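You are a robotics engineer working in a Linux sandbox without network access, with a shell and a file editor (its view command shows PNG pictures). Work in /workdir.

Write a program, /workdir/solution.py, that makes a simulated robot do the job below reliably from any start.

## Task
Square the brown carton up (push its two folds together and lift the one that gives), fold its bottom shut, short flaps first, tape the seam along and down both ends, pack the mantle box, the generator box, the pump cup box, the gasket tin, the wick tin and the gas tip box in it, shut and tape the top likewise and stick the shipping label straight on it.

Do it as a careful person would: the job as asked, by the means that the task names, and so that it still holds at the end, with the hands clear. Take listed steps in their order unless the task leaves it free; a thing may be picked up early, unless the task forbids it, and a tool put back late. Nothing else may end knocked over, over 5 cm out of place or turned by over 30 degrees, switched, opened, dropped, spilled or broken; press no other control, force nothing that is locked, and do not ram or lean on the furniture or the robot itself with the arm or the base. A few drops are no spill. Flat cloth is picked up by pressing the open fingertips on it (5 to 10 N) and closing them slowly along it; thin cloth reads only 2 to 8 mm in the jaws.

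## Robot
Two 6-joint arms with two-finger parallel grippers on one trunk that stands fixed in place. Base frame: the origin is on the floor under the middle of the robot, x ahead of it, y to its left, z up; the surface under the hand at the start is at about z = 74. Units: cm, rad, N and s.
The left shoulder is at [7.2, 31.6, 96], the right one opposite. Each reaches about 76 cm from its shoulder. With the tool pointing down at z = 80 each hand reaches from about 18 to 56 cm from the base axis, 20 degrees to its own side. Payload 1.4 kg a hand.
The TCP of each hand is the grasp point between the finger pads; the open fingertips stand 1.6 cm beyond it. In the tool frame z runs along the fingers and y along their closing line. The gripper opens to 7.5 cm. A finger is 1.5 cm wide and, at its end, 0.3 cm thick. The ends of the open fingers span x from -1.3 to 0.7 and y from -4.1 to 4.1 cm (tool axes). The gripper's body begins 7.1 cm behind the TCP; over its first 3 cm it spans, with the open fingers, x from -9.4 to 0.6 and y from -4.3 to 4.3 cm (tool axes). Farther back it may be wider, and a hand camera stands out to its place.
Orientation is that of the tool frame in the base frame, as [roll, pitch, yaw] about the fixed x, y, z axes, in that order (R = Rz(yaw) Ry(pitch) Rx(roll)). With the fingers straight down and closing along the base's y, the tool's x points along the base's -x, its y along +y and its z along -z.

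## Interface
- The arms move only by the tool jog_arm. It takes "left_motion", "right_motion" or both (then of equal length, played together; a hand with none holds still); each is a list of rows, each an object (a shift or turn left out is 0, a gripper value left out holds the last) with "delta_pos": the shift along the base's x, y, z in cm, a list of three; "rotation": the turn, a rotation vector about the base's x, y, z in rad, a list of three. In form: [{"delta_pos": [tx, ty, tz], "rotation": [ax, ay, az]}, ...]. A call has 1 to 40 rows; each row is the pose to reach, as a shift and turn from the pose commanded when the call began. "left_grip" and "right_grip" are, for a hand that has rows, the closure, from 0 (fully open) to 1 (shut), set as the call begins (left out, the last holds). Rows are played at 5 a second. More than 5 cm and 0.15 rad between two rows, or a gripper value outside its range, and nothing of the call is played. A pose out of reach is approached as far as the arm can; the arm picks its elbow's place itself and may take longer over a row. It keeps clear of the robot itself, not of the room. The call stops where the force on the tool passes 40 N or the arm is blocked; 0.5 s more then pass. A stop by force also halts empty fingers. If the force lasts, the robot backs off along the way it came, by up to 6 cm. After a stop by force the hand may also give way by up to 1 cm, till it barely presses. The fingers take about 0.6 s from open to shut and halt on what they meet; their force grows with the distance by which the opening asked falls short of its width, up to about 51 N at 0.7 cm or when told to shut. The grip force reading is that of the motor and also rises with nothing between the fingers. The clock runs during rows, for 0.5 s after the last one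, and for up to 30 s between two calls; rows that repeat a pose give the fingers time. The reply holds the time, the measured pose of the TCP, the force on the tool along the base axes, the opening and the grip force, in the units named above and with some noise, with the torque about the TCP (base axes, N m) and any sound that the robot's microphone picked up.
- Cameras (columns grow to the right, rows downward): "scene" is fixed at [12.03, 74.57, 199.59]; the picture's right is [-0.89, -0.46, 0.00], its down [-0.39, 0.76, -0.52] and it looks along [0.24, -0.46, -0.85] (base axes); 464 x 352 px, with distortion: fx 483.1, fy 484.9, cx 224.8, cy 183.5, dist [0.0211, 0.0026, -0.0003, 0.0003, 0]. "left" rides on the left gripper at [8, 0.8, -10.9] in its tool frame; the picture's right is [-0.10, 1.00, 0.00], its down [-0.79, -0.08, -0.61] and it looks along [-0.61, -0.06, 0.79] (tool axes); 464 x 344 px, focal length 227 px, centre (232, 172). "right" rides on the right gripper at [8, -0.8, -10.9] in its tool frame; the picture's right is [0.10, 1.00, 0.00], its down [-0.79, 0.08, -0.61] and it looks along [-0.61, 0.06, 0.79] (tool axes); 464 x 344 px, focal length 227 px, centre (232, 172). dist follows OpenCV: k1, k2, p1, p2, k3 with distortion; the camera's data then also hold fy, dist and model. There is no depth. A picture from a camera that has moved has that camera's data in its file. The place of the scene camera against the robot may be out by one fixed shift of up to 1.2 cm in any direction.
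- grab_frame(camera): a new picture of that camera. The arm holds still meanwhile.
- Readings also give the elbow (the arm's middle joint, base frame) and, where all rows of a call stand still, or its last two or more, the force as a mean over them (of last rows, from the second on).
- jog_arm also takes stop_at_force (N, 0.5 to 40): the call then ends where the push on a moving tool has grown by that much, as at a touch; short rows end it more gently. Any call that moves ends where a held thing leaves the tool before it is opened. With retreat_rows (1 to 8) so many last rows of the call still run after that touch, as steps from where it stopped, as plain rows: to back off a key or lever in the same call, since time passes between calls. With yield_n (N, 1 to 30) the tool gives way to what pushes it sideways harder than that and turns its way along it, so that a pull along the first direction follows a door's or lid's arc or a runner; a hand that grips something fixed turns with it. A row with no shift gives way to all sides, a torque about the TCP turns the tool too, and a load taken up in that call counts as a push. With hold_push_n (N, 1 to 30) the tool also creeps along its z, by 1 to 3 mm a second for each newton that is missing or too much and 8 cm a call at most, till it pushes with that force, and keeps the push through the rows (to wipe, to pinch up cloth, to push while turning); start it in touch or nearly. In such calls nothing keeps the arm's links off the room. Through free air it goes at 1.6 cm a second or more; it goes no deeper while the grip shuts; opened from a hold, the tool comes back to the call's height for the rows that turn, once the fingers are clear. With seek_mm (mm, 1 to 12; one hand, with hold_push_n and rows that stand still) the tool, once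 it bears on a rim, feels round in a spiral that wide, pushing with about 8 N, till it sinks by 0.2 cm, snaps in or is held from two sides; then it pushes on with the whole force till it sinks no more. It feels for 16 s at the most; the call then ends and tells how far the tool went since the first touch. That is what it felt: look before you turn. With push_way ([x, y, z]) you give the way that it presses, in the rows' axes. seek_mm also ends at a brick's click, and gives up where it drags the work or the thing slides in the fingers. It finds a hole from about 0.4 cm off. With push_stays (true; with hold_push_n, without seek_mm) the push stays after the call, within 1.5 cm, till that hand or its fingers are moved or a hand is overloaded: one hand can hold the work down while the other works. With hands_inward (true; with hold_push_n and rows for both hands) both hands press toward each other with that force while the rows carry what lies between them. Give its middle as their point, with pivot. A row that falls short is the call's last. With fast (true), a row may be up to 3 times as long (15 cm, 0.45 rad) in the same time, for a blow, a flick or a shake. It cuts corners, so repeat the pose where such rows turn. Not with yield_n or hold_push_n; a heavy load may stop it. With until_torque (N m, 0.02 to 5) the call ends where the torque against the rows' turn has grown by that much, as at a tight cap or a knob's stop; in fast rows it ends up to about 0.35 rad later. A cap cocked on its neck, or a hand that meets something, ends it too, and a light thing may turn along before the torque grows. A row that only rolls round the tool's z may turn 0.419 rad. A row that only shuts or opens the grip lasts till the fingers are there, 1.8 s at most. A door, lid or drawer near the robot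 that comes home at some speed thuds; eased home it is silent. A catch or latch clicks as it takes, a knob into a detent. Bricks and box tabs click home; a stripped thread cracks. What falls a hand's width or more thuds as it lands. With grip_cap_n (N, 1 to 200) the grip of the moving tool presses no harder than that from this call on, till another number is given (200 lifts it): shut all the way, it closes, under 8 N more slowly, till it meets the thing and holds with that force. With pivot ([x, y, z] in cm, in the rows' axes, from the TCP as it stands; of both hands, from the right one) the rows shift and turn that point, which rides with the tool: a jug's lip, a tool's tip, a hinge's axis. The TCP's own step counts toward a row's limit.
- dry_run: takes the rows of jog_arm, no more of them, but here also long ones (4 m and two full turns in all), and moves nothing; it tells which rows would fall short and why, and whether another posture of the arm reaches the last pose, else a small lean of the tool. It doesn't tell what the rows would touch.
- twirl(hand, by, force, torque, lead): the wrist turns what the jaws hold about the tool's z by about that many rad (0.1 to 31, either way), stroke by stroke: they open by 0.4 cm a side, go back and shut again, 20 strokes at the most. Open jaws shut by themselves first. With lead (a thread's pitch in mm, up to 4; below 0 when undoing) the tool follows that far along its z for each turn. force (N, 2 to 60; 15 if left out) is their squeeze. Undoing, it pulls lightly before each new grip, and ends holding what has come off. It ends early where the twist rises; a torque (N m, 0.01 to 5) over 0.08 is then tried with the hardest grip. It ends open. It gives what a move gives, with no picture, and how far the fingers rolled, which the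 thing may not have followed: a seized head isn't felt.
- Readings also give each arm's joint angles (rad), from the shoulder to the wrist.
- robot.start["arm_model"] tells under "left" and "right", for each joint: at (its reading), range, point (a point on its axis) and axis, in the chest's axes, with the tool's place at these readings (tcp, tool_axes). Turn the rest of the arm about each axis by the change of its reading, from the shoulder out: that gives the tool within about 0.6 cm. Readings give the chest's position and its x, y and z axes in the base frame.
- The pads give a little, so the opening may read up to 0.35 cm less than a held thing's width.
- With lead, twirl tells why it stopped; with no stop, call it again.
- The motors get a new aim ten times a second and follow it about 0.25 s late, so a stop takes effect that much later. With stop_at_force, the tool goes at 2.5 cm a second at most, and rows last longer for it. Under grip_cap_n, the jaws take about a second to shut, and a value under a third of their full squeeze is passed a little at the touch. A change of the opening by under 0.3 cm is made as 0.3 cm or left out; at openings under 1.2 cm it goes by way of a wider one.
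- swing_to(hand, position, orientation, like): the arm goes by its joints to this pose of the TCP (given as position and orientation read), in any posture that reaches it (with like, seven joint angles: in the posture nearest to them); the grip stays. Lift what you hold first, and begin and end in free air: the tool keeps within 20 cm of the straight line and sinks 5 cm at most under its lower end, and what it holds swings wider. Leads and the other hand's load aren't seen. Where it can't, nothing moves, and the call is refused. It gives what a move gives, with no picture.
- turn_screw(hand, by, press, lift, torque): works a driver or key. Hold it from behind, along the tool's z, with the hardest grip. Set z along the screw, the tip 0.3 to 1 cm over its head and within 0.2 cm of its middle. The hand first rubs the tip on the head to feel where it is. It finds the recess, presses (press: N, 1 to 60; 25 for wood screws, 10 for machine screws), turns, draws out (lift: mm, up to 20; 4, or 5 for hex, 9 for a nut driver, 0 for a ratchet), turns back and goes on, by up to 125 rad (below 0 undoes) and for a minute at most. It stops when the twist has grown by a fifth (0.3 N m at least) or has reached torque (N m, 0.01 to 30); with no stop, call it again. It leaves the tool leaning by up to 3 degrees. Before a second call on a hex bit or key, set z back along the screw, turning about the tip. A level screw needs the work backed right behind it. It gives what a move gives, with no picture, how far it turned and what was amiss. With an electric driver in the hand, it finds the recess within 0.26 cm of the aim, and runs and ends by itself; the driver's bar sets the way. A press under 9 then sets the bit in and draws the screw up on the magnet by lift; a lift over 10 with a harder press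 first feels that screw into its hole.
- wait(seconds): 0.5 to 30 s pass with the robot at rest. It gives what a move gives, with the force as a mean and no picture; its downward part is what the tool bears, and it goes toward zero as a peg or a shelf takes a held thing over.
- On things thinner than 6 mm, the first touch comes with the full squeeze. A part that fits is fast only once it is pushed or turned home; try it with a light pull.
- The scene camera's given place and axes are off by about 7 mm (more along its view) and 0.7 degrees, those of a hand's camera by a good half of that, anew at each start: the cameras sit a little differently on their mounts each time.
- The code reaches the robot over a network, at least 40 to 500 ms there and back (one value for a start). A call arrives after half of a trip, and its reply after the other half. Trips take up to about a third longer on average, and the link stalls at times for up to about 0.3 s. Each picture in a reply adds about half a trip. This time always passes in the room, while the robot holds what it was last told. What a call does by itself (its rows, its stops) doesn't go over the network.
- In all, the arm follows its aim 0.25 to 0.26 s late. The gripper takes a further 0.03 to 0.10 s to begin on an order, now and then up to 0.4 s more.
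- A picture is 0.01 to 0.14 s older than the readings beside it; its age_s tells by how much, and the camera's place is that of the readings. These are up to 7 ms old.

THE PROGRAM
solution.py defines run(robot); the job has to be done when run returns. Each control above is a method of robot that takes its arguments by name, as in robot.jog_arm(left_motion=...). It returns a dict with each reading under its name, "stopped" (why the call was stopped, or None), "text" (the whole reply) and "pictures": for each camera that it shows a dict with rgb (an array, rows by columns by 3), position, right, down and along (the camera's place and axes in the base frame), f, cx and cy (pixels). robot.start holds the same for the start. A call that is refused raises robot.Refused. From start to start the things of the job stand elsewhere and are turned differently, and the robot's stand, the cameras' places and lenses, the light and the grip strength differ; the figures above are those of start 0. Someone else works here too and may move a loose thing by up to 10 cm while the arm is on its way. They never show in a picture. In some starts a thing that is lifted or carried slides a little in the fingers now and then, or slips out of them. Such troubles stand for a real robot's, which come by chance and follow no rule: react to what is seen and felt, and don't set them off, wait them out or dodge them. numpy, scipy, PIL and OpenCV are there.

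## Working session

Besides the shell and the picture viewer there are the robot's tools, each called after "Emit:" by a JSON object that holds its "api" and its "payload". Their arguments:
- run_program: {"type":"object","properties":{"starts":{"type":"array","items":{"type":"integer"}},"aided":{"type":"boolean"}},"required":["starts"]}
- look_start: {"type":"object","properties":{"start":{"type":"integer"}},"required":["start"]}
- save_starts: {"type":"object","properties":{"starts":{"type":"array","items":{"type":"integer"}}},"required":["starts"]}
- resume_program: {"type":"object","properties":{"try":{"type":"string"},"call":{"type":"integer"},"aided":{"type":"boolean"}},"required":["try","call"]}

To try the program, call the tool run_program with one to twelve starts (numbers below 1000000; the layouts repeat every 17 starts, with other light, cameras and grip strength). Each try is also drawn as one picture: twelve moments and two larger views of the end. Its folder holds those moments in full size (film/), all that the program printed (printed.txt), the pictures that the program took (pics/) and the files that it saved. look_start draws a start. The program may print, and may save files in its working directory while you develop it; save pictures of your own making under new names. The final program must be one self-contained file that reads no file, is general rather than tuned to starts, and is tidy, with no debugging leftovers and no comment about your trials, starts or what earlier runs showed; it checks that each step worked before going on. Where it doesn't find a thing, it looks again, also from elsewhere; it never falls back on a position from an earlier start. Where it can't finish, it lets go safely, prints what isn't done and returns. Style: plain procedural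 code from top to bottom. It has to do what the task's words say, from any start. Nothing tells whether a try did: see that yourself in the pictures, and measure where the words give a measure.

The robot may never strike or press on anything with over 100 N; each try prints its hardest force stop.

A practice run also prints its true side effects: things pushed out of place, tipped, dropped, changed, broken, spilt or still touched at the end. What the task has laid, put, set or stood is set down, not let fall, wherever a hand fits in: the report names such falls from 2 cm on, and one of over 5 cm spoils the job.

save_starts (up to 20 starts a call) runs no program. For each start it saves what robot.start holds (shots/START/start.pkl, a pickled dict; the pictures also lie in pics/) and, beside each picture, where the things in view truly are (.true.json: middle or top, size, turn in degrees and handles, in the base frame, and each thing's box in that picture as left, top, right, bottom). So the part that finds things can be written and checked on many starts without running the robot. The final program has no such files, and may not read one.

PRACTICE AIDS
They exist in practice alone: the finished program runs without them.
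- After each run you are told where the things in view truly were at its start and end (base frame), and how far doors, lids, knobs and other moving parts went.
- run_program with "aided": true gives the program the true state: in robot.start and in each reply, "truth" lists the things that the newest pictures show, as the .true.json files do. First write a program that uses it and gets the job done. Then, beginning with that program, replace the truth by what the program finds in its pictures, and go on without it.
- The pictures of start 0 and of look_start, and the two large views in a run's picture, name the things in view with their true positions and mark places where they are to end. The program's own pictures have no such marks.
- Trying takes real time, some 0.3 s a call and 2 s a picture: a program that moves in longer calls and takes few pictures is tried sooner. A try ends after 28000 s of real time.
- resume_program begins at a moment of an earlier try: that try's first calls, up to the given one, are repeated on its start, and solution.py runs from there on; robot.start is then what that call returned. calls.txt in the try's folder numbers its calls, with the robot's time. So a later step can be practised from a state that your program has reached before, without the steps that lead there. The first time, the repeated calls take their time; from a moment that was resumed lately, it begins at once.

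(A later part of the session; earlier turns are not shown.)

Emit:
{"api": "run_program", "payload": {"starts": [0,1,2,3,4,5,6,8], "aided": true}}

```text
start 0: the program ran to its end; ended at 48 s after 36 calls; force stops 0; side effects: none; picture: runs/113_start0/film.png
truly, at the start (base frame, cm): brown carton middle [40.6, 9.5, 74.2], turned -90.0 degrees; mantle box middle [56.5, 28.7, 76.7], turned 175.0 degrees; brown carton inside top [36.2, 9.5, 81.8], turned -90.0 degrees; generator box middle [57.2, 50.2, 76.4], turned 175.0 degrees; pump cup box middle [46.0, 29.3, 76.6], turned 179.0 degrees; gasket tin middle [57.6, 39.2, 76.4], turned 175.0 degrees; wick tin middle [46.6, 39.8, 76.8], turned 179.0 degrees; gas tip box middle [46.2, 50.8, 76.5], turned 179.0 degrees; shipping label middle [48.1, -40.1, 82.7], turned -91.0 degrees; brown carton back bottom flap middle [31.8, -5.5, 75.1], turned to 0.0 degrees (shut 90.0, open 0.0); brown carton front bottom flap middle [31.7, 9.5, 74.2], turned to 0.0 degrees (shut 90.0, open 0.0); brown carton left bottom flap middle [32.1, 13.0, 74.8], turned to 0.0 degrees (shut 90.0, open 0.0); brown carton back wall middle [40.7, -5.5, 75.1], turned to 178.0 degrees (shut 90.0, open 0.0); brown carton left wall middle [40.6, 13.0, 74.8], turned to 2.0 degrees (shut 90.0, open 0.0); brown carton back top flap middle [49.6, -5.5, 75.1], turned to 0.0 degrees (shut 90.0, open 0.0); brown carton front top flap middle [49.5, 9.5, 74.2], turned to 0.0 degrees (shut 90.0, open 0.0)
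truly, at the end (base frame, cm): mantle box middle [56.5, 28.7, 76.7], turned 175.0 degrees; generator box middle [57.2, 50.2, 76.4], turned 175.0 degrees; pump cup box middle [46.0, 29.3, 76.6], turned 179.0 degrees; gasket tin middle [57.6, 39.2, 76.4], turned 175.0 degrees; wick tin middle [46.6, 39.8, 76.8], turned 179.0 degrees; gas tip box middle [46.2, 50.8, 76.5], turned 179.0 degrees; shipping label middle [48.1, -40.1, 82.7], turned -91.0 degrees; label feeder middle [50.7, -40.2, 78.9], turned -91.0 degrees; red tape gun middle [47.6, -24.6, 78.1], turned -1.0 degrees; brown carton left bottom flap middle [32.1, 13.0, 74.8], turned to 0.0 degrees (shut 90.0, open 0.0); packing tool board middle [48.7, -31.7, 74.6], turned -91.0 degrees; brown carton left wall middle [40.6, 13.0, 74.8], turned to 2.0 degrees (shut 90.0, open 0.0); order board middle [52.1, 40.0, 74.6], turned 177.0 degrees; brown carton front bottom flap middle [31.7, 9.5, 74.2], turned to 0.0 degrees (shut 90.0, open 0.0)
truly, parts that move: brown carton back bottom flap turns from 90 (shut) to 0 (open) degrees: 0 at the start, 0 to 0 on the way, 0 at the end; brown carton front bottom flap turns from 90 (shut) to 0 (open) degrees: 0 at the start, 0 to 0 on the way, 0 at the end; brown carton left bottom flap turns from 90 (shut) to 0 (open) degrees: 0 at the start, 0 to 0 on the way, 0 at the end; brown carton back wall turns from 90 (shut) to 0 (open) degrees: 178 at the start, 178 to 178 on the way, 178 at the end; brown carton left wall turns from 90 (shut) to 0 (open) degrees: 2 at the start, 2 to 2 on the way, 2 at the end; brown carton back top flap turns from 90 (shut) to 0 (open) degrees: 0 at the start, 0 to 0 on the way, 0 at the end; brown carton front top flap turns from 90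 (shut) to 0 (open) degrees: 0 at the start, 0 to 0 on the way, 0 at the end; brown carton left top flap turns from 90 (shut) to 0 (open) degrees: 0 at the start, 0 to 0 on the way, 0 at the end
-- survey 0
DONE 36 47.7

start 1: the program ran to its end; ended at 52 s after 36 calls; force stops 0; side effects: none; picture: runs/113_start1/film.png
truly, at the start (base frame, cm): brown carton middle [51.4, 10.1, 74.2], turned -88.0 degrees; mantle box middle [43.4, 39.2, 76.7], turned 67.0 degrees; brown carton inside top [46.9, 9.9, 81.8], turned -88.0 degrees; generator box middle [63.7, 32.1, 76.4], turned 68.0 degrees; pump cup box middle [47.1, 49.1, 76.6], turned 72.0 degrees; gasket tin middle [53.0, 35.1, 76.4], turned 67.0 degrees; wick tin middle [56.9, 45.4, 76.8], turned 72.0 degrees; gas tip box middle [67.6, 42.4, 76.5], turned 72.0 degrees; shipping label middle [54.4, -39.9, 82.7], turned -89.0 degrees; brown carton back bottom flap middle [43.0, -5.2, 75.1], turned to 0.0 degrees (shut 90.0, open 0.0); brown carton front bottom flap middle [42.5, 9.8, 74.2], turned to 0.0 degrees (shut 90.0, open 0.0); brown carton left bottom flap middle [42.8, 13.3, 74.8], turned to 0.0 degrees (shut 90.0, open 0.0); brown carton back wall middle [51.9, -4.9, 75.1], turned to 178.0 degrees (shut 90.0, open 0.0); brown carton left wall middle [51.3, 13.6, 74.8], turned to 2.0 degrees (shut 90.0, open 0.0); brown carton back top flap middle [60.7, -4.7, 75.1], turned to 0.0 degrees (shut 90.0, open 0.0); red tape gun middle [53.5, -24.4, 78.1], turned 1.0 degrees
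truly, at the end (base frame, cm): brown carton middle [51.4, 10.1, 74.2], turned -88.0 degrees; mantle box middle [43.4, 39.2, 76.7], turned 67.0 degrees; generator box middle [63.7, 32.1, 76.4], turned 68.0 degrees; pump cup box middle [47.1, 49.1, 76.6], turned 72.0 degrees; gasket tin middle [53.0, 35.1, 76.4], turned 67.0 degrees; wick tin middle [56.9, 45.4, 76.8], turned 72.0 degrees; gas tip box middle [67.6, 42.4, 76.5], turned 72.0 degrees; shipping label middle [54.4, -39.9, 82.7], turned -89.0 degrees; label feeder middle [57.0, -39.9, 78.9], turned -89.0 degrees; red tape gun middle [53.5, -24.4, 78.1], turned 1.0 degrees
truly, parts that move: brown carton back bottom flap turns from 90 (shut) to 0 (open) degrees: 0 at the start, 0 to 0 on the way, 0 at the end; brown carton front bottom flap turns from 90 (shut) to 0 (open) degrees: 0 at the start, 0 to 0 on the way, 0 at the end; brown carton left bottom flap turns from 90 (shut) to 0 (open) degrees: 0 at the start, 0 to 0 on the way, 0 at the end; brown carton back wall turns from 90 (shut) to 0 (open) degrees: 178 at the start, 178 to 178 on the way, 178 at the end; brown carton left wall turns from 90 (shut) to 0 (open) degrees: 2 at the start, 2 to 2 on the way, 2 at the end; brown carton back top flap turns from 90 (shut) to 0 (open) degrees: 0 at the start, 0 to 0 on the way, 0 at the end; brown carton left top flap turns from 90 (shut) to 0 (open) degrees: 0 at the start, 0 to 0 on the way, 0 at the end
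-- survey 0
DONE 36 51.3

start 2: the program ran to its end; ended at 48 s after 36 calls; force stops 0; side effects: none; picture: runs/113_start2/film.png
truly, at the start (base frame, cm): brown carton middle [47.0, -0.2, 74.2], turned -90.0 degrees; mantle box middle [56.9, 23.1, 76.7], turned 168.0 degrees; brown carton inside top [42.5, -0.2, 81.8], turned -90.0 degrees; generator box middle [60.3, 44.3, 76.4], turned 168.0 degrees; pump cup box middle [46.6, 25.0, 76.6], turned 172.0 degrees; gasket tin middle [59.3, 33.3, 76.4], turned 167.0 degrees; wick tin middle [48.5, 35.3, 76.8], turned 172.0 degrees; gas tip box middle [49.5, 46.3, 76.5], turned 172.0 degrees; shipping label middle [51.0, -51.5, 82.7], turned -90.0 degrees; brown carton front bottom flap middle [38.1, -0.2, 74.2], turned to 0.0 degrees (shut 90.0, open 0.0); brown carton left bottom flap middle [38.5, 3.3, 74.8], turned to 0.0 degrees (shut 90.0, open 0.0); brown carton back bottom flap middle [38.1, -15.2, 75.1], turned to 0.0 degrees (shut 90.0, open 0.0); brown carton left wall middle [47.0, 3.3, 74.8], turned to 2.0 degrees (shut 90.0, open 0.0); brown carton back wall middle [47.0, -15.2, 75.1], turned to 178.0 degrees (shut 90.0, open 0.0); copper reserve cap middle [42.5, 61.2, 76.1], turned -90.0 degrees; brown carton left top flap middle [55.5, 3.3, 74.8], turned to 0.0 degrees (shut 90.0, open 0.0)
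truly, at the end (base frame, cm): mantle box middle [56.9, 23.1, 76.7], turned 168.0 degrees; brown carton inside top [42.5, -0.2, 81.8], turned -90.0 degrees; generator box middle [60.3, 44.3, 76.4], turned 168.0 degrees; pump cup box middle [46.6, 25.0, 76.6], turned 172.0 degrees; gasket tin middle [59.3, 33.3, 76.4], turned 167.0 degrees; wick tin middle [48.5, 35.3, 76.8], turned 172.0 degrees; gas tip box middle [49.5, 46.3, 76.5], turned 172.0 degrees; shipping label middle [51.0, -51.5, 82.7], turned -90.0 degrees; red tape gun middle [50.4, -35.9, 78.1], turned 0.0 degrees; brown carton back bottom flap middle [38.1, -15.2, 75.1], turned to 0.0 degrees (shut 90.0, open 0.0)
truly, parts that move: brown carton front bottom flap turns from 90 (shut) to 0 (open) degrees: 0 at the start, 0 to 0 on the way, 0 at the end; brown carton left bottom flap turns from 90 (shut) to 0 (open) degrees: 0 at the start, 0 to 0 on the way, 0 at the end; brown carton back bottom flap turns from 90 (shut) to 0 (open) degrees: 0 at the start, 0 to 0 on the way, 0 at the end; brown carton left wall turns from 90 (shut) to 0 (open) degrees: 2 at the start, 2 to 2 on the way, 2 at the end; brown carton back wall turns from 90 (shut) to 0 (open) degrees: 178 at the start, 178 to 178 on the way, 178 at the end; brown carton left top flap turns from 90 (shut) to 0 (open) degrees: 0 at the start, 0 to 0 on the way, 0 at the end; brown carton back top flap turns from 90 (shut) to 0 (open) degrees: 0 at the start, 0 to 0 on the way, 0 at the end; brown carton front top flap turns from 90 (shut) to 0 (open) degrees: 0 at the start, 0 to 0 on the way, 0 at the end
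-- survey 0
DONE 36 47.8

start 3: the program ran to its end; ended at 50 s after 36 calls; force stops 0; side effects: none; picture: runs/113_start3/film.png
truly, at the start (base frame, cm): mantle box middle [52.8, 36.8, 76.7], turned -110.0 degrees; brown carton inside top [35.7, 4.9, 81.8], turned -106.0 degrees; generator box middle [32.2, 42.9, 76.4], turned -110.0 degrees; pump cup box middle [49.6, 26.8, 76.6], turned -106.0 degrees; gasket tin middle [43.0, 40.5, 76.4], turned -110.0 degrees; wick tin middle [39.6, 30.0, 76.8], turned -106.0 degrees; gas tip box middle [28.8, 32.5, 76.5], turned -105.0 degrees; shipping label middle [39.0, -53.0, 82.7], turned -90.0 degrees; brown carton back bottom flap middle [27.4, -8.3, 75.1], turned to 0.0 degrees (shut 90.0, open 0.0); brown carton front bottom flap middle [31.4, 6.1, 74.2], turned to 0.0 degrees (shut 90.0, open 0.0); brown carton back wall middle [36.0, -10.7, 75.1], turned to 178.0 degrees (shut 90.0, open 0.0); brown carton left bottom flap middle [32.8, 9.4, 74.8], turned to 0.0 degrees (shut 90.0, open 0.0); brown carton left wall middle [40.9, 7.1, 74.8], turned to 2.0 degrees (shut 90.0, open 0.0); brown carton back top flap middle [44.5, -13.1, 75.1], turned to 0.0 degrees (shut 90.0, open 0.0); order board middle [40.8, 35.4, 74.6], turned -108.0 degrees; brown carton front top flap middle [48.6, 1.4, 74.2], turned to 0.0 degrees (shut 90.0, open 0.0)
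truly, at the end (base frame, cm): mantle box middle [52.8, 36.8, 76.7], turned -110.0 degrees; brown carton inside top [35.7, 4.9, 81.8], turned -106.0 degrees; generator box middle [32.2, 42.9, 76.4], turned -110.0 degrees; pump cup box middle [49.6, 26.8, 76.6], turned -106.0 degrees; gasket tin middle [43.0, 40.5, 76.4], turned -110.0 degrees; wick tin middle [39.6, 30.0, 76.8], turned -106.0 degrees; gas tip box middle [28.8, 32.5, 76.5], turned -105.0 degrees; shipping label middle [39.0, -53.0, 82.7], turned -90.0 degrees; red tape gun middle [38.4, -37.5, 78.1], turned 0.0 degrees; order board middle [40.8, 35.4, 74.6], turned -108.0 degrees; packing tool board middle [39.5, -44.5, 74.6], turned -90.0 degrees; label feeder middle [41.6, -53.0, 78.9], turned -90.0 degrees; brown carton back wall middle [36.0, -10.7, 75.1], turned to 178.0 degrees (shut 90.0, open 0.0); brown carton back top flap middle [44.5, -13.1, 75.1], turned to 0.0 degrees (shut 90.0, open 0.0)
truly, parts that move: brown carton back bottom flap turns from 90 (shut) to 0 (open) degrees: 0 at the start, 0 to 0 on the way, 0 at the end; brown carton front bottom flap turns from 90 (shut) to 0 (open) degrees: 0 at the start, 0 to 0 on the way, 0 at the end; brown carton back wall turns from 90 (shut) to 0 (open) degrees: 178 at the start, 178 to 178 on the way, 178 at the end; brown carton left bottom flap turns from 90 (shut) to 0 (open) degrees: 0 at the start, 0 to 0 on the way, 0 at the end; brown carton left wall turns from 90 (shut) to 0 (open) degrees: 2 at the start, 2 to 2 on the way, 2 at the end; brown carton back top flap turns from 90 (shut) to 0 (open) degrees: 0 at the start, 0 to 0 on the way, 0 at the end; brown carton front top flap turns from 90 (shut) to 0 (open) degrees: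 0 at the start, 0 to 0 on the way, 0 at the end; brown carton right bottom flap turns from 90 (shut) to 0 (open) degrees: -0 at the start, -0 to -0 on the way, -0 at the end
-- survey 0
DONE 36 49.7

start 4: the program ran to its end; ended at 54 s after 36 calls; force stops 0; side effects: none; picture: runs/113_start4/film.png
truly, at the start (base frame, cm): brown carton middle [41.5, 10.4, 74.2], turned -104.0 degrees; mantle box middle [46.7, 37.8, 76.7], turned -163.0 degrees; brown carton inside top [37.1, 11.5, 81.8], turned -104.0 degrees; generator box middle [39.1, 57.9, 76.4], turned -162.0 degrees; pump cup box middle [36.8, 34.3, 76.6], turned -158.0 degrees; gasket tin middle [43.7, 47.9, 76.4], turned -163.0 degrees; wick tin middle [33.3, 44.2, 76.8], turned -158.0 degrees; gas tip box middle [28.7, 54.3, 76.5], turned -158.0 degrees; shipping label middle [42.8, -41.4, 82.7], turned -90.0 degrees; brown carton back bottom flap middle [29.3, -2.0, 75.1], turned to 0.0 degrees (shut 90.0, open 0.0); brown carton front bottom flap middle [32.8, 12.5, 74.2], turned to 0.0 degrees (shut 90.0, open 0.0); brown carton back wall middle [37.9, -4.1, 75.1], turned to 178.0 degrees (shut 90.0, open 0.0); brown carton left bottom flap middle [34.0, 15.9, 74.8], turned to 0.0 degrees (shut 90.0, open 0.0); brown carton left wall middle [42.3, 13.8, 74.8], turned to 2.0 degrees (shut 90.0, open 0.0); brown carton back top flap middle [46.5, -6.2, 75.1], turned to 0.0 degrees (shut 90.0, open 0.0); copper reserve cap middle [32.5, 71.2, 76.1], turned -90.0 degrees
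truly, at the end (base frame, cm): mantle box middle [46.7, 37.8, 76.7], turned -163.0 degrees; brown carton inside top [37.1, 11.5, 81.8], turned -104.0 degrees; generator box middle [39.1, 57.9, 76.4], turned -162.0 degrees; pump cup box middle [36.8, 34.3, 76.6], turned -158.0 degrees; gasket tin middle [43.7, 47.9, 76.4], turned -163.0 degrees; wick tin middle [33.3, 44.2, 76.8], turned -158.0 degrees; gas tip box middle [28.7, 54.3, 76.5], turned -158.0 degrees; shipping label middle [42.8, -41.4, 82.7], turned -90.0 degrees; label feeder middle [45.4, -41.4, 78.9], turned -90.0 degrees; red tape gun middle [42.1, -25.9, 78.1], turned 0.0 degrees; packing tool board middle [43.3, -32.9, 74.6], turned -90.0 degrees; order board middle [38.3, 46.5, 74.6], turned -161.0 degrees; brown carton left bottom flap middle [34.0, 15.9, 74.8], turned to 0.0 degrees (shut 90.0, open 0.0); brown carton front bottom flap middle [32.8, 12.5, 74.2], turned to 0.0 degrees (shut 90.0, open 0.0)
truly, parts that move: brown carton back bottom flap turns from 90 (shut) to 0 (open) degrees: 0 at the start, 0 to 0 on the way, 0 at the end; brown carton front bottom flap turns from 90 (shut) to 0 (open) degrees: 0 at the start, 0 to 0 on the way, 0 at the end; brown carton back wall turns from 90 (shut) to 0 (open) degrees: 178 at the start, 178 to 178 on the way, 178 at the end; brown carton left bottom flap turns from 90 (shut) to 0 (open) degrees: 0 at the start, 0 to 0 on the way, 0 at the end; brown carton left wall turns from 90 (shut) to 0 (open) degrees: 2 at the start, 2 to 2 on the way, 2 at the end; brown carton back top flap turns from 90 (shut) to 0 (open) degrees: 0 at the start, 0 to 0 on the way, 0 at the end; brown carton right bottom flap turns from 90 (shut) to 0 (open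) degrees: -0 at the start, -0 to -0 on the way, -0 at the end; brown carton right wall turns from 90 (shut) to 0 (open) degrees: 2 at the start, 2 to 2 on the way, 2 at the end
-- survey 0
DONE 36 52.7

start 5: the program ran to its end; ended at 46 s after 36 calls; force stops 0; side effects: none; picture: runs/113_start5/film.png
truly, at the start (base frame, cm): brown carton middle [34.4, -1.7, 74.2], turned -103.0 degrees; mantle box middle [33.5, 19.3, 76.7], turned 123.0 degrees; brown carton inside top [30.0, -0.8, 81.8], turned -103.0 degrees; generator box middle [50.8, 32.1, 76.4], turned 123.0 degrees; pump cup box middle [27.4, 27.9, 76.6], turned 127.0 degrees; gasket tin middle [42.4, 24.9, 76.4], turned 123.0 degrees; wick tin middle [36.0, 33.9, 76.8], turned 127.0 degrees; gas tip box middle [44.4, 41.1, 76.5], turned 128.0 degrees; shipping label middle [39.8, -58.0, 82.7], turned -91.0 degrees; brown carton front bottom flap middle [25.7, 0.2, 74.2], turned to 0.0 degrees (shut 90.0, open 0.0); brown carton left bottom flap middle [26.9, 3.6, 74.8], turned to 0.0 degrees (shut 90.0, open 0.0); brown carton left wall middle [35.2, 1.7, 74.8], turned to 2.0 degrees (shut 90.0, open 0.0); brown carton back bottom flap middle [22.4, -14.4, 75.1], turned to 0.0 degrees (shut 90.0, open 0.0); brown carton back wall middle [31.1, -16.4, 75.1], turned to 178.0 degrees (shut 90.0, open 0.0); brown carton left top flap middle [43.4, -0.2, 74.8], turned to 0.0 degrees (shut 90.0, open 0.0); brown carton front top flap middle [43.1, -3.7, 74.2], turned to 0.0 degrees (shut 90.0, open 0.0)
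truly, at the end (base frame, cm): brown carton middle [34.4, -1.7, 74.2], turned -103.0 degrees; mantle box middle [33.5, 19.3, 76.7], turned 123.0 degrees; brown carton inside top [30.0, -0.8, 81.8], turned -103.0 degrees; generator box middle [50.8, 32.1, 76.4], turned 123.0 degrees; pump cup box middle [27.4, 27.9, 76.6], turned 127.0 degrees; gasket tin middle [42.4, 24.9, 76.4], turned 123.0 degrees; wick tin middle [36.0, 33.9, 76.8], turned 127.0 degrees; gas tip box middle [44.4, 41.1, 76.5], turned 128.0 degrees; shipping label middle [39.8, -58.0, 82.7], turned -91.0 degrees; red tape gun middle [39.5, -42.4, 78.1], turned -1.0 degrees; order board middle [39.6, 29.7, 74.6], turned 125.0 degrees; brown carton back wall middle [31.1, -16.4, 75.1], turned to 178.0 degrees (shut 90.0, open 0.0); brown carton back top flap middle [39.8, -18.3, 75.1], turned to 0.0 degrees (shut 90.0, open 0.0); packing tool board middle [40.5, -49.5, 74.6], turned -91.0 degrees; brown carton back bottom flap middle [22.4, -14.4, 75.1], turned to 0.0 degrees (shut 90.0, open 0.0); copper reserve cap middle [32.5, 56.2, 76.1], turned -90.0 degrees
truly, parts that move: brown carton front bottom flap turns from 90 (shut) to 0 (open) degrees: 0 at the start, 0 to 0 on the way, 0 at the end; brown carton left bottom flap turns from 90 (shut) to 0 (open) degrees: 0 at the start, 0 to 0 on the way, 0 at the end; brown carton left wall turns from 90 (shut) to 0 (open) degrees: 2 at the start, 2 to 2 on the way, 2 at the end; brown carton back bottom flap turns from 90 (shut) to 0 (open) degrees: 0 at the start, 0 to 0 on the way, 0 at the end; brown carton back wall turns from 90 (shut) to 0 (open) degrees: 178 at the start, 178 to 178 on the way, 178 at the end; brown carton left top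 flap turns from 90 (shut) to 0 (open) degrees: 0 at the start, 0 to 0 on the way, 0 at the end; brown carton front top flap turns from 90 (shut) to 0 (open) degrees: 0 at the start, 0 to 0 on the way, 0 at the end; brown carton back top flap turns from 90 (shut) to 0 (open) degrees: 0 at the start, 0 to 0 on the way, 0 at the end
-- survey 0
DONE 36 45.5

start 6: the program ran to its end; ended at 43 s after 36 calls; force stops 0; side effects: none; picture: runs/113_start6/film.png
truly, at the start (base frame, cm): mantle box middle [57.3, 40.2, 76.7], turned -99.0 degrees; brown carton inside top [39.3, 7.7, 81.8], turned -93.0 degrees; generator box middle [35.9, 42.5, 76.4], turned -99.0 degrees; pump cup box middle [55.9, 29.8, 76.6], turned -95.0 degrees; gasket tin middle [46.9, 42.1, 76.4], turned -100.0 degrees; wick tin middle [45.5, 31.1, 76.8], turned -95.0 degrees; gas tip box middle [34.5, 31.6, 76.5], turned -95.0 degrees; shipping label middle [44.4, -46.3, 82.7], turned -88.0 degrees; brown carton back bottom flap middle [34.2, -7.1, 75.1], turned to 0.0 degrees (shut 90.0, open 0.0); brown carton front bottom flap middle [34.9, 7.9, 74.2], turned to 0.0 degrees (shut 90.0, open 0.0); brown carton left bottom flap middle [35.4, 11.4, 74.8], turned to 0.0 degrees (shut 90.0, open 0.0); brown carton back wall middle [43.0, -7.5, 75.1], turned to 178.0 degrees (shut 90.0, open 0.0); brown carton left wall middle [43.9, 11.0, 74.8], turned to 2.0 degrees (shut 90.0, open 0.0); brown carton back top flap middle [51.9, -7.9, 75.1], turned to 0.0 degrees (shut 90.0, open 0.0); order board middle [45.7, 36.7, 74.6], turned -97.0 degrees; brown carton front top flap middle [52.6, 7.1, 74.2], turned to 0.0 degrees (shut 90.0, open 0.0)
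truly, at the end (base frame, cm): mantle box middle [57.3, 40.2, 76.7], turned -99.0 degrees; brown carton inside top [39.3, 7.7, 81.8], turned -93.0 degrees; generator box middle [35.9, 42.5, 76.4], turned -99.0 degrees; pump cup box middle [55.9, 29.8, 76.6], turned -95.0 degrees; gasket tin middle [46.9, 42.1, 76.4], turned -100.0 degrees; wick tin middle [45.5, 31.1, 76.8], turned -95.0 degrees; gas tip box middle [34.5, 31.6, 76.5], turned -95.0 degrees; shipping label middle [44.4, -46.3, 82.7], turned -88.0 degrees; red tape gun middle [43.2, -30.8, 78.1], turned 2.0 degrees; label feeder middle [47.0, -46.2, 78.9], turned -88.0 degrees; order board middle [45.7, 36.7, 74.6], turned -97.0 degrees; packing tool board middle [44.6, -37.8, 74.6], turned -88.0 degrees; brown carton left bottom flap middle [35.4, 11.4, 74.8], turned to 0.0 degrees (shut 90.0, open 0.0)
truly, parts that move: brown carton back bottom flap turns from 90 (shut) to 0 (open) degrees: 0 at the start, 0 to 0 on the way, 0 at the end; brown carton front bottom flap turns from 90 (shut) to 0 (open) degrees: 0 at the start, 0 to 0 on the way, 0 at the end; brown carton left bottom flap turns from 90 (shut) to 0 (open) degrees: 0 at the start, 0 to 0 on the way, 0 at the end; brown carton back wall turns from 90 (shut) to 0 (open) degrees: 178 at the start, 178 to 178 on the way, 178 at the end; brown carton left wall turns from 90 (shut) to 0 (open) degrees: 2 at the start, 2 to 2 on the way, 2 at the end; brown carton back top flap turns from 90 (shut) to 0 (open) degrees: 0 at the start, 0 to 0 on the way, 0 at the end; brown carton front top flap turns from 90 (shut) to 0 (open) degrees: 0 at the start, 0 to 0 on the way, 0 at the end; brown carton left top flap turns from 90 (shut) to 0 (open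) degrees: 0 at the start, 0 to 0 on the way, 0 at the end
-- survey 0
DONE 36 43.1

start 8: the program ran to its end; ended at 53 s after 36 calls; force stops 0; side effects: none; picture: runs/113_start8/film.png
truly, at the start (base frame, cm): brown carton middle [37.0, 4.8, 74.2], turned -90.0 degrees; mantle box middle [28.3, 40.1, 76.7], turned 70.0 degrees; brown carton inside top [32.5, 4.8, 81.8], turned -90.0 degrees; generator box middle [48.8, 33.7, 76.4], turned 70.0 degrees; pump cup box middle [31.6, 50.0, 76.6], turned 74.0 degrees; gasket tin middle [38.1, 36.3, 76.4], turned 69.0 degrees; wick tin middle [41.6, 46.7, 76.8], turned 74.0 degrees; gas tip box middle [52.3, 44.2, 76.5], turned 74.0 degrees; shipping label middle [41.0, -46.5, 82.7], turned -90.0 degrees; brown carton front bottom flap middle [28.1, 4.8, 74.2], turned to 0.0 degrees (shut 90.0, open 0.0); brown carton left bottom flap middle [28.5, 8.3, 74.8], turned to 0.0 degrees (shut 90.0, open 0.0); brown carton back bottom flap middle [28.1, -10.2, 75.1], turned to 0.0 degrees (shut 90.0, open 0.0); brown carton left wall middle [37.0, 8.3, 74.8], turned to 2.0 degrees (shut 90.0, open 0.0); brown carton back wall middle [37.0, -10.2, 75.1], turned to 178.0 degrees (shut 90.0, open 0.0); brown carton front top flap middle [45.9, 4.8, 74.2], turned to 0.0 degrees (shut 90.0, open 0.0); brown carton left top flap middle [45.5, 8.3, 74.8], turned to 0.0 degrees (shut 90.0, open 0.0)
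truly, at the end (base frame, cm): mantle box middle [28.3, 40.1, 76.7], turned 70.0 degrees; brown carton inside top [32.5, 4.8, 81.8], turned -90.0 degrees; generator box middle [48.8, 33.7, 76.4], turned 70.0 degrees; pump cup box middle [31.6, 50.0, 76.6], turned 74.0 degrees; gasket tin middle [38.1, 36.3, 76.4], turned 69.0 degrees; wick tin middle [41.6, 46.7, 76.8], turned 74.0 degrees; gas tip box middle [52.3, 44.2, 76.5], turned 74.0 degrees; shipping label middle [41.0, -46.5, 82.7], turned -90.0 degrees; red tape gun middle [40.4, -31.0, 78.1], turned 0.0 degrees; label feeder middle [43.6, -46.5, 78.9], turned -90.0 degrees; packing tool board middle [41.5, -38.0, 74.6], turned -90.0 degrees; order board middle [40.3, 41.3, 74.6], turned 72.0 degrees; brown carton back bottom flap middle [28.1, -10.2, 75.1], turned to 0.0 degrees (shut 90.0, open 0.0); brown carton back wall middle [37.0, -10.2, 75.1], turned to 178.0 degrees (shut 90.0, open 0.0)
truly, parts that move: brown carton front bottom flap turns from 90 (shut) to 0 (open) degrees: 0 at the start, 0 to 0 on the way, 0 at the end; brown carton left bottom flap turns from 90 (shut) to 0 (open) degrees: 0 at the start, 0 to 0 on the way, 0 at the end; brown carton back bottom flap turns from 90 (shut) to 0 (open) degrees: 0 at the start, 0 to 0 on the way, 0 at the end; brown carton left wall turns from 90 (shut) to 0 (open) degrees: 2 at the start, 2 to 2 on the way, 2 at the end; brown carton back wall turns from 90 (shut) to 0 (open) degrees: 178 at the start, 178 to 178 on the way, 178 at the end; brown carton front top flap turns from 90 (shut) to 0 (open) degrees: 0 at the start, 0 to 0 on the way, 0 at the end; brown carton left top flap turns from 90 (shut) to 0 (open) degrees: 0 at the start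, 0 to 0 on the way, 0 at the end; brown carton back top flap turns from 90 (shut) to 0 (open) degrees: 0 at the start, 0 to 0 on the way, 0 at the end
-- survey 0
DONE 36 52.2
```

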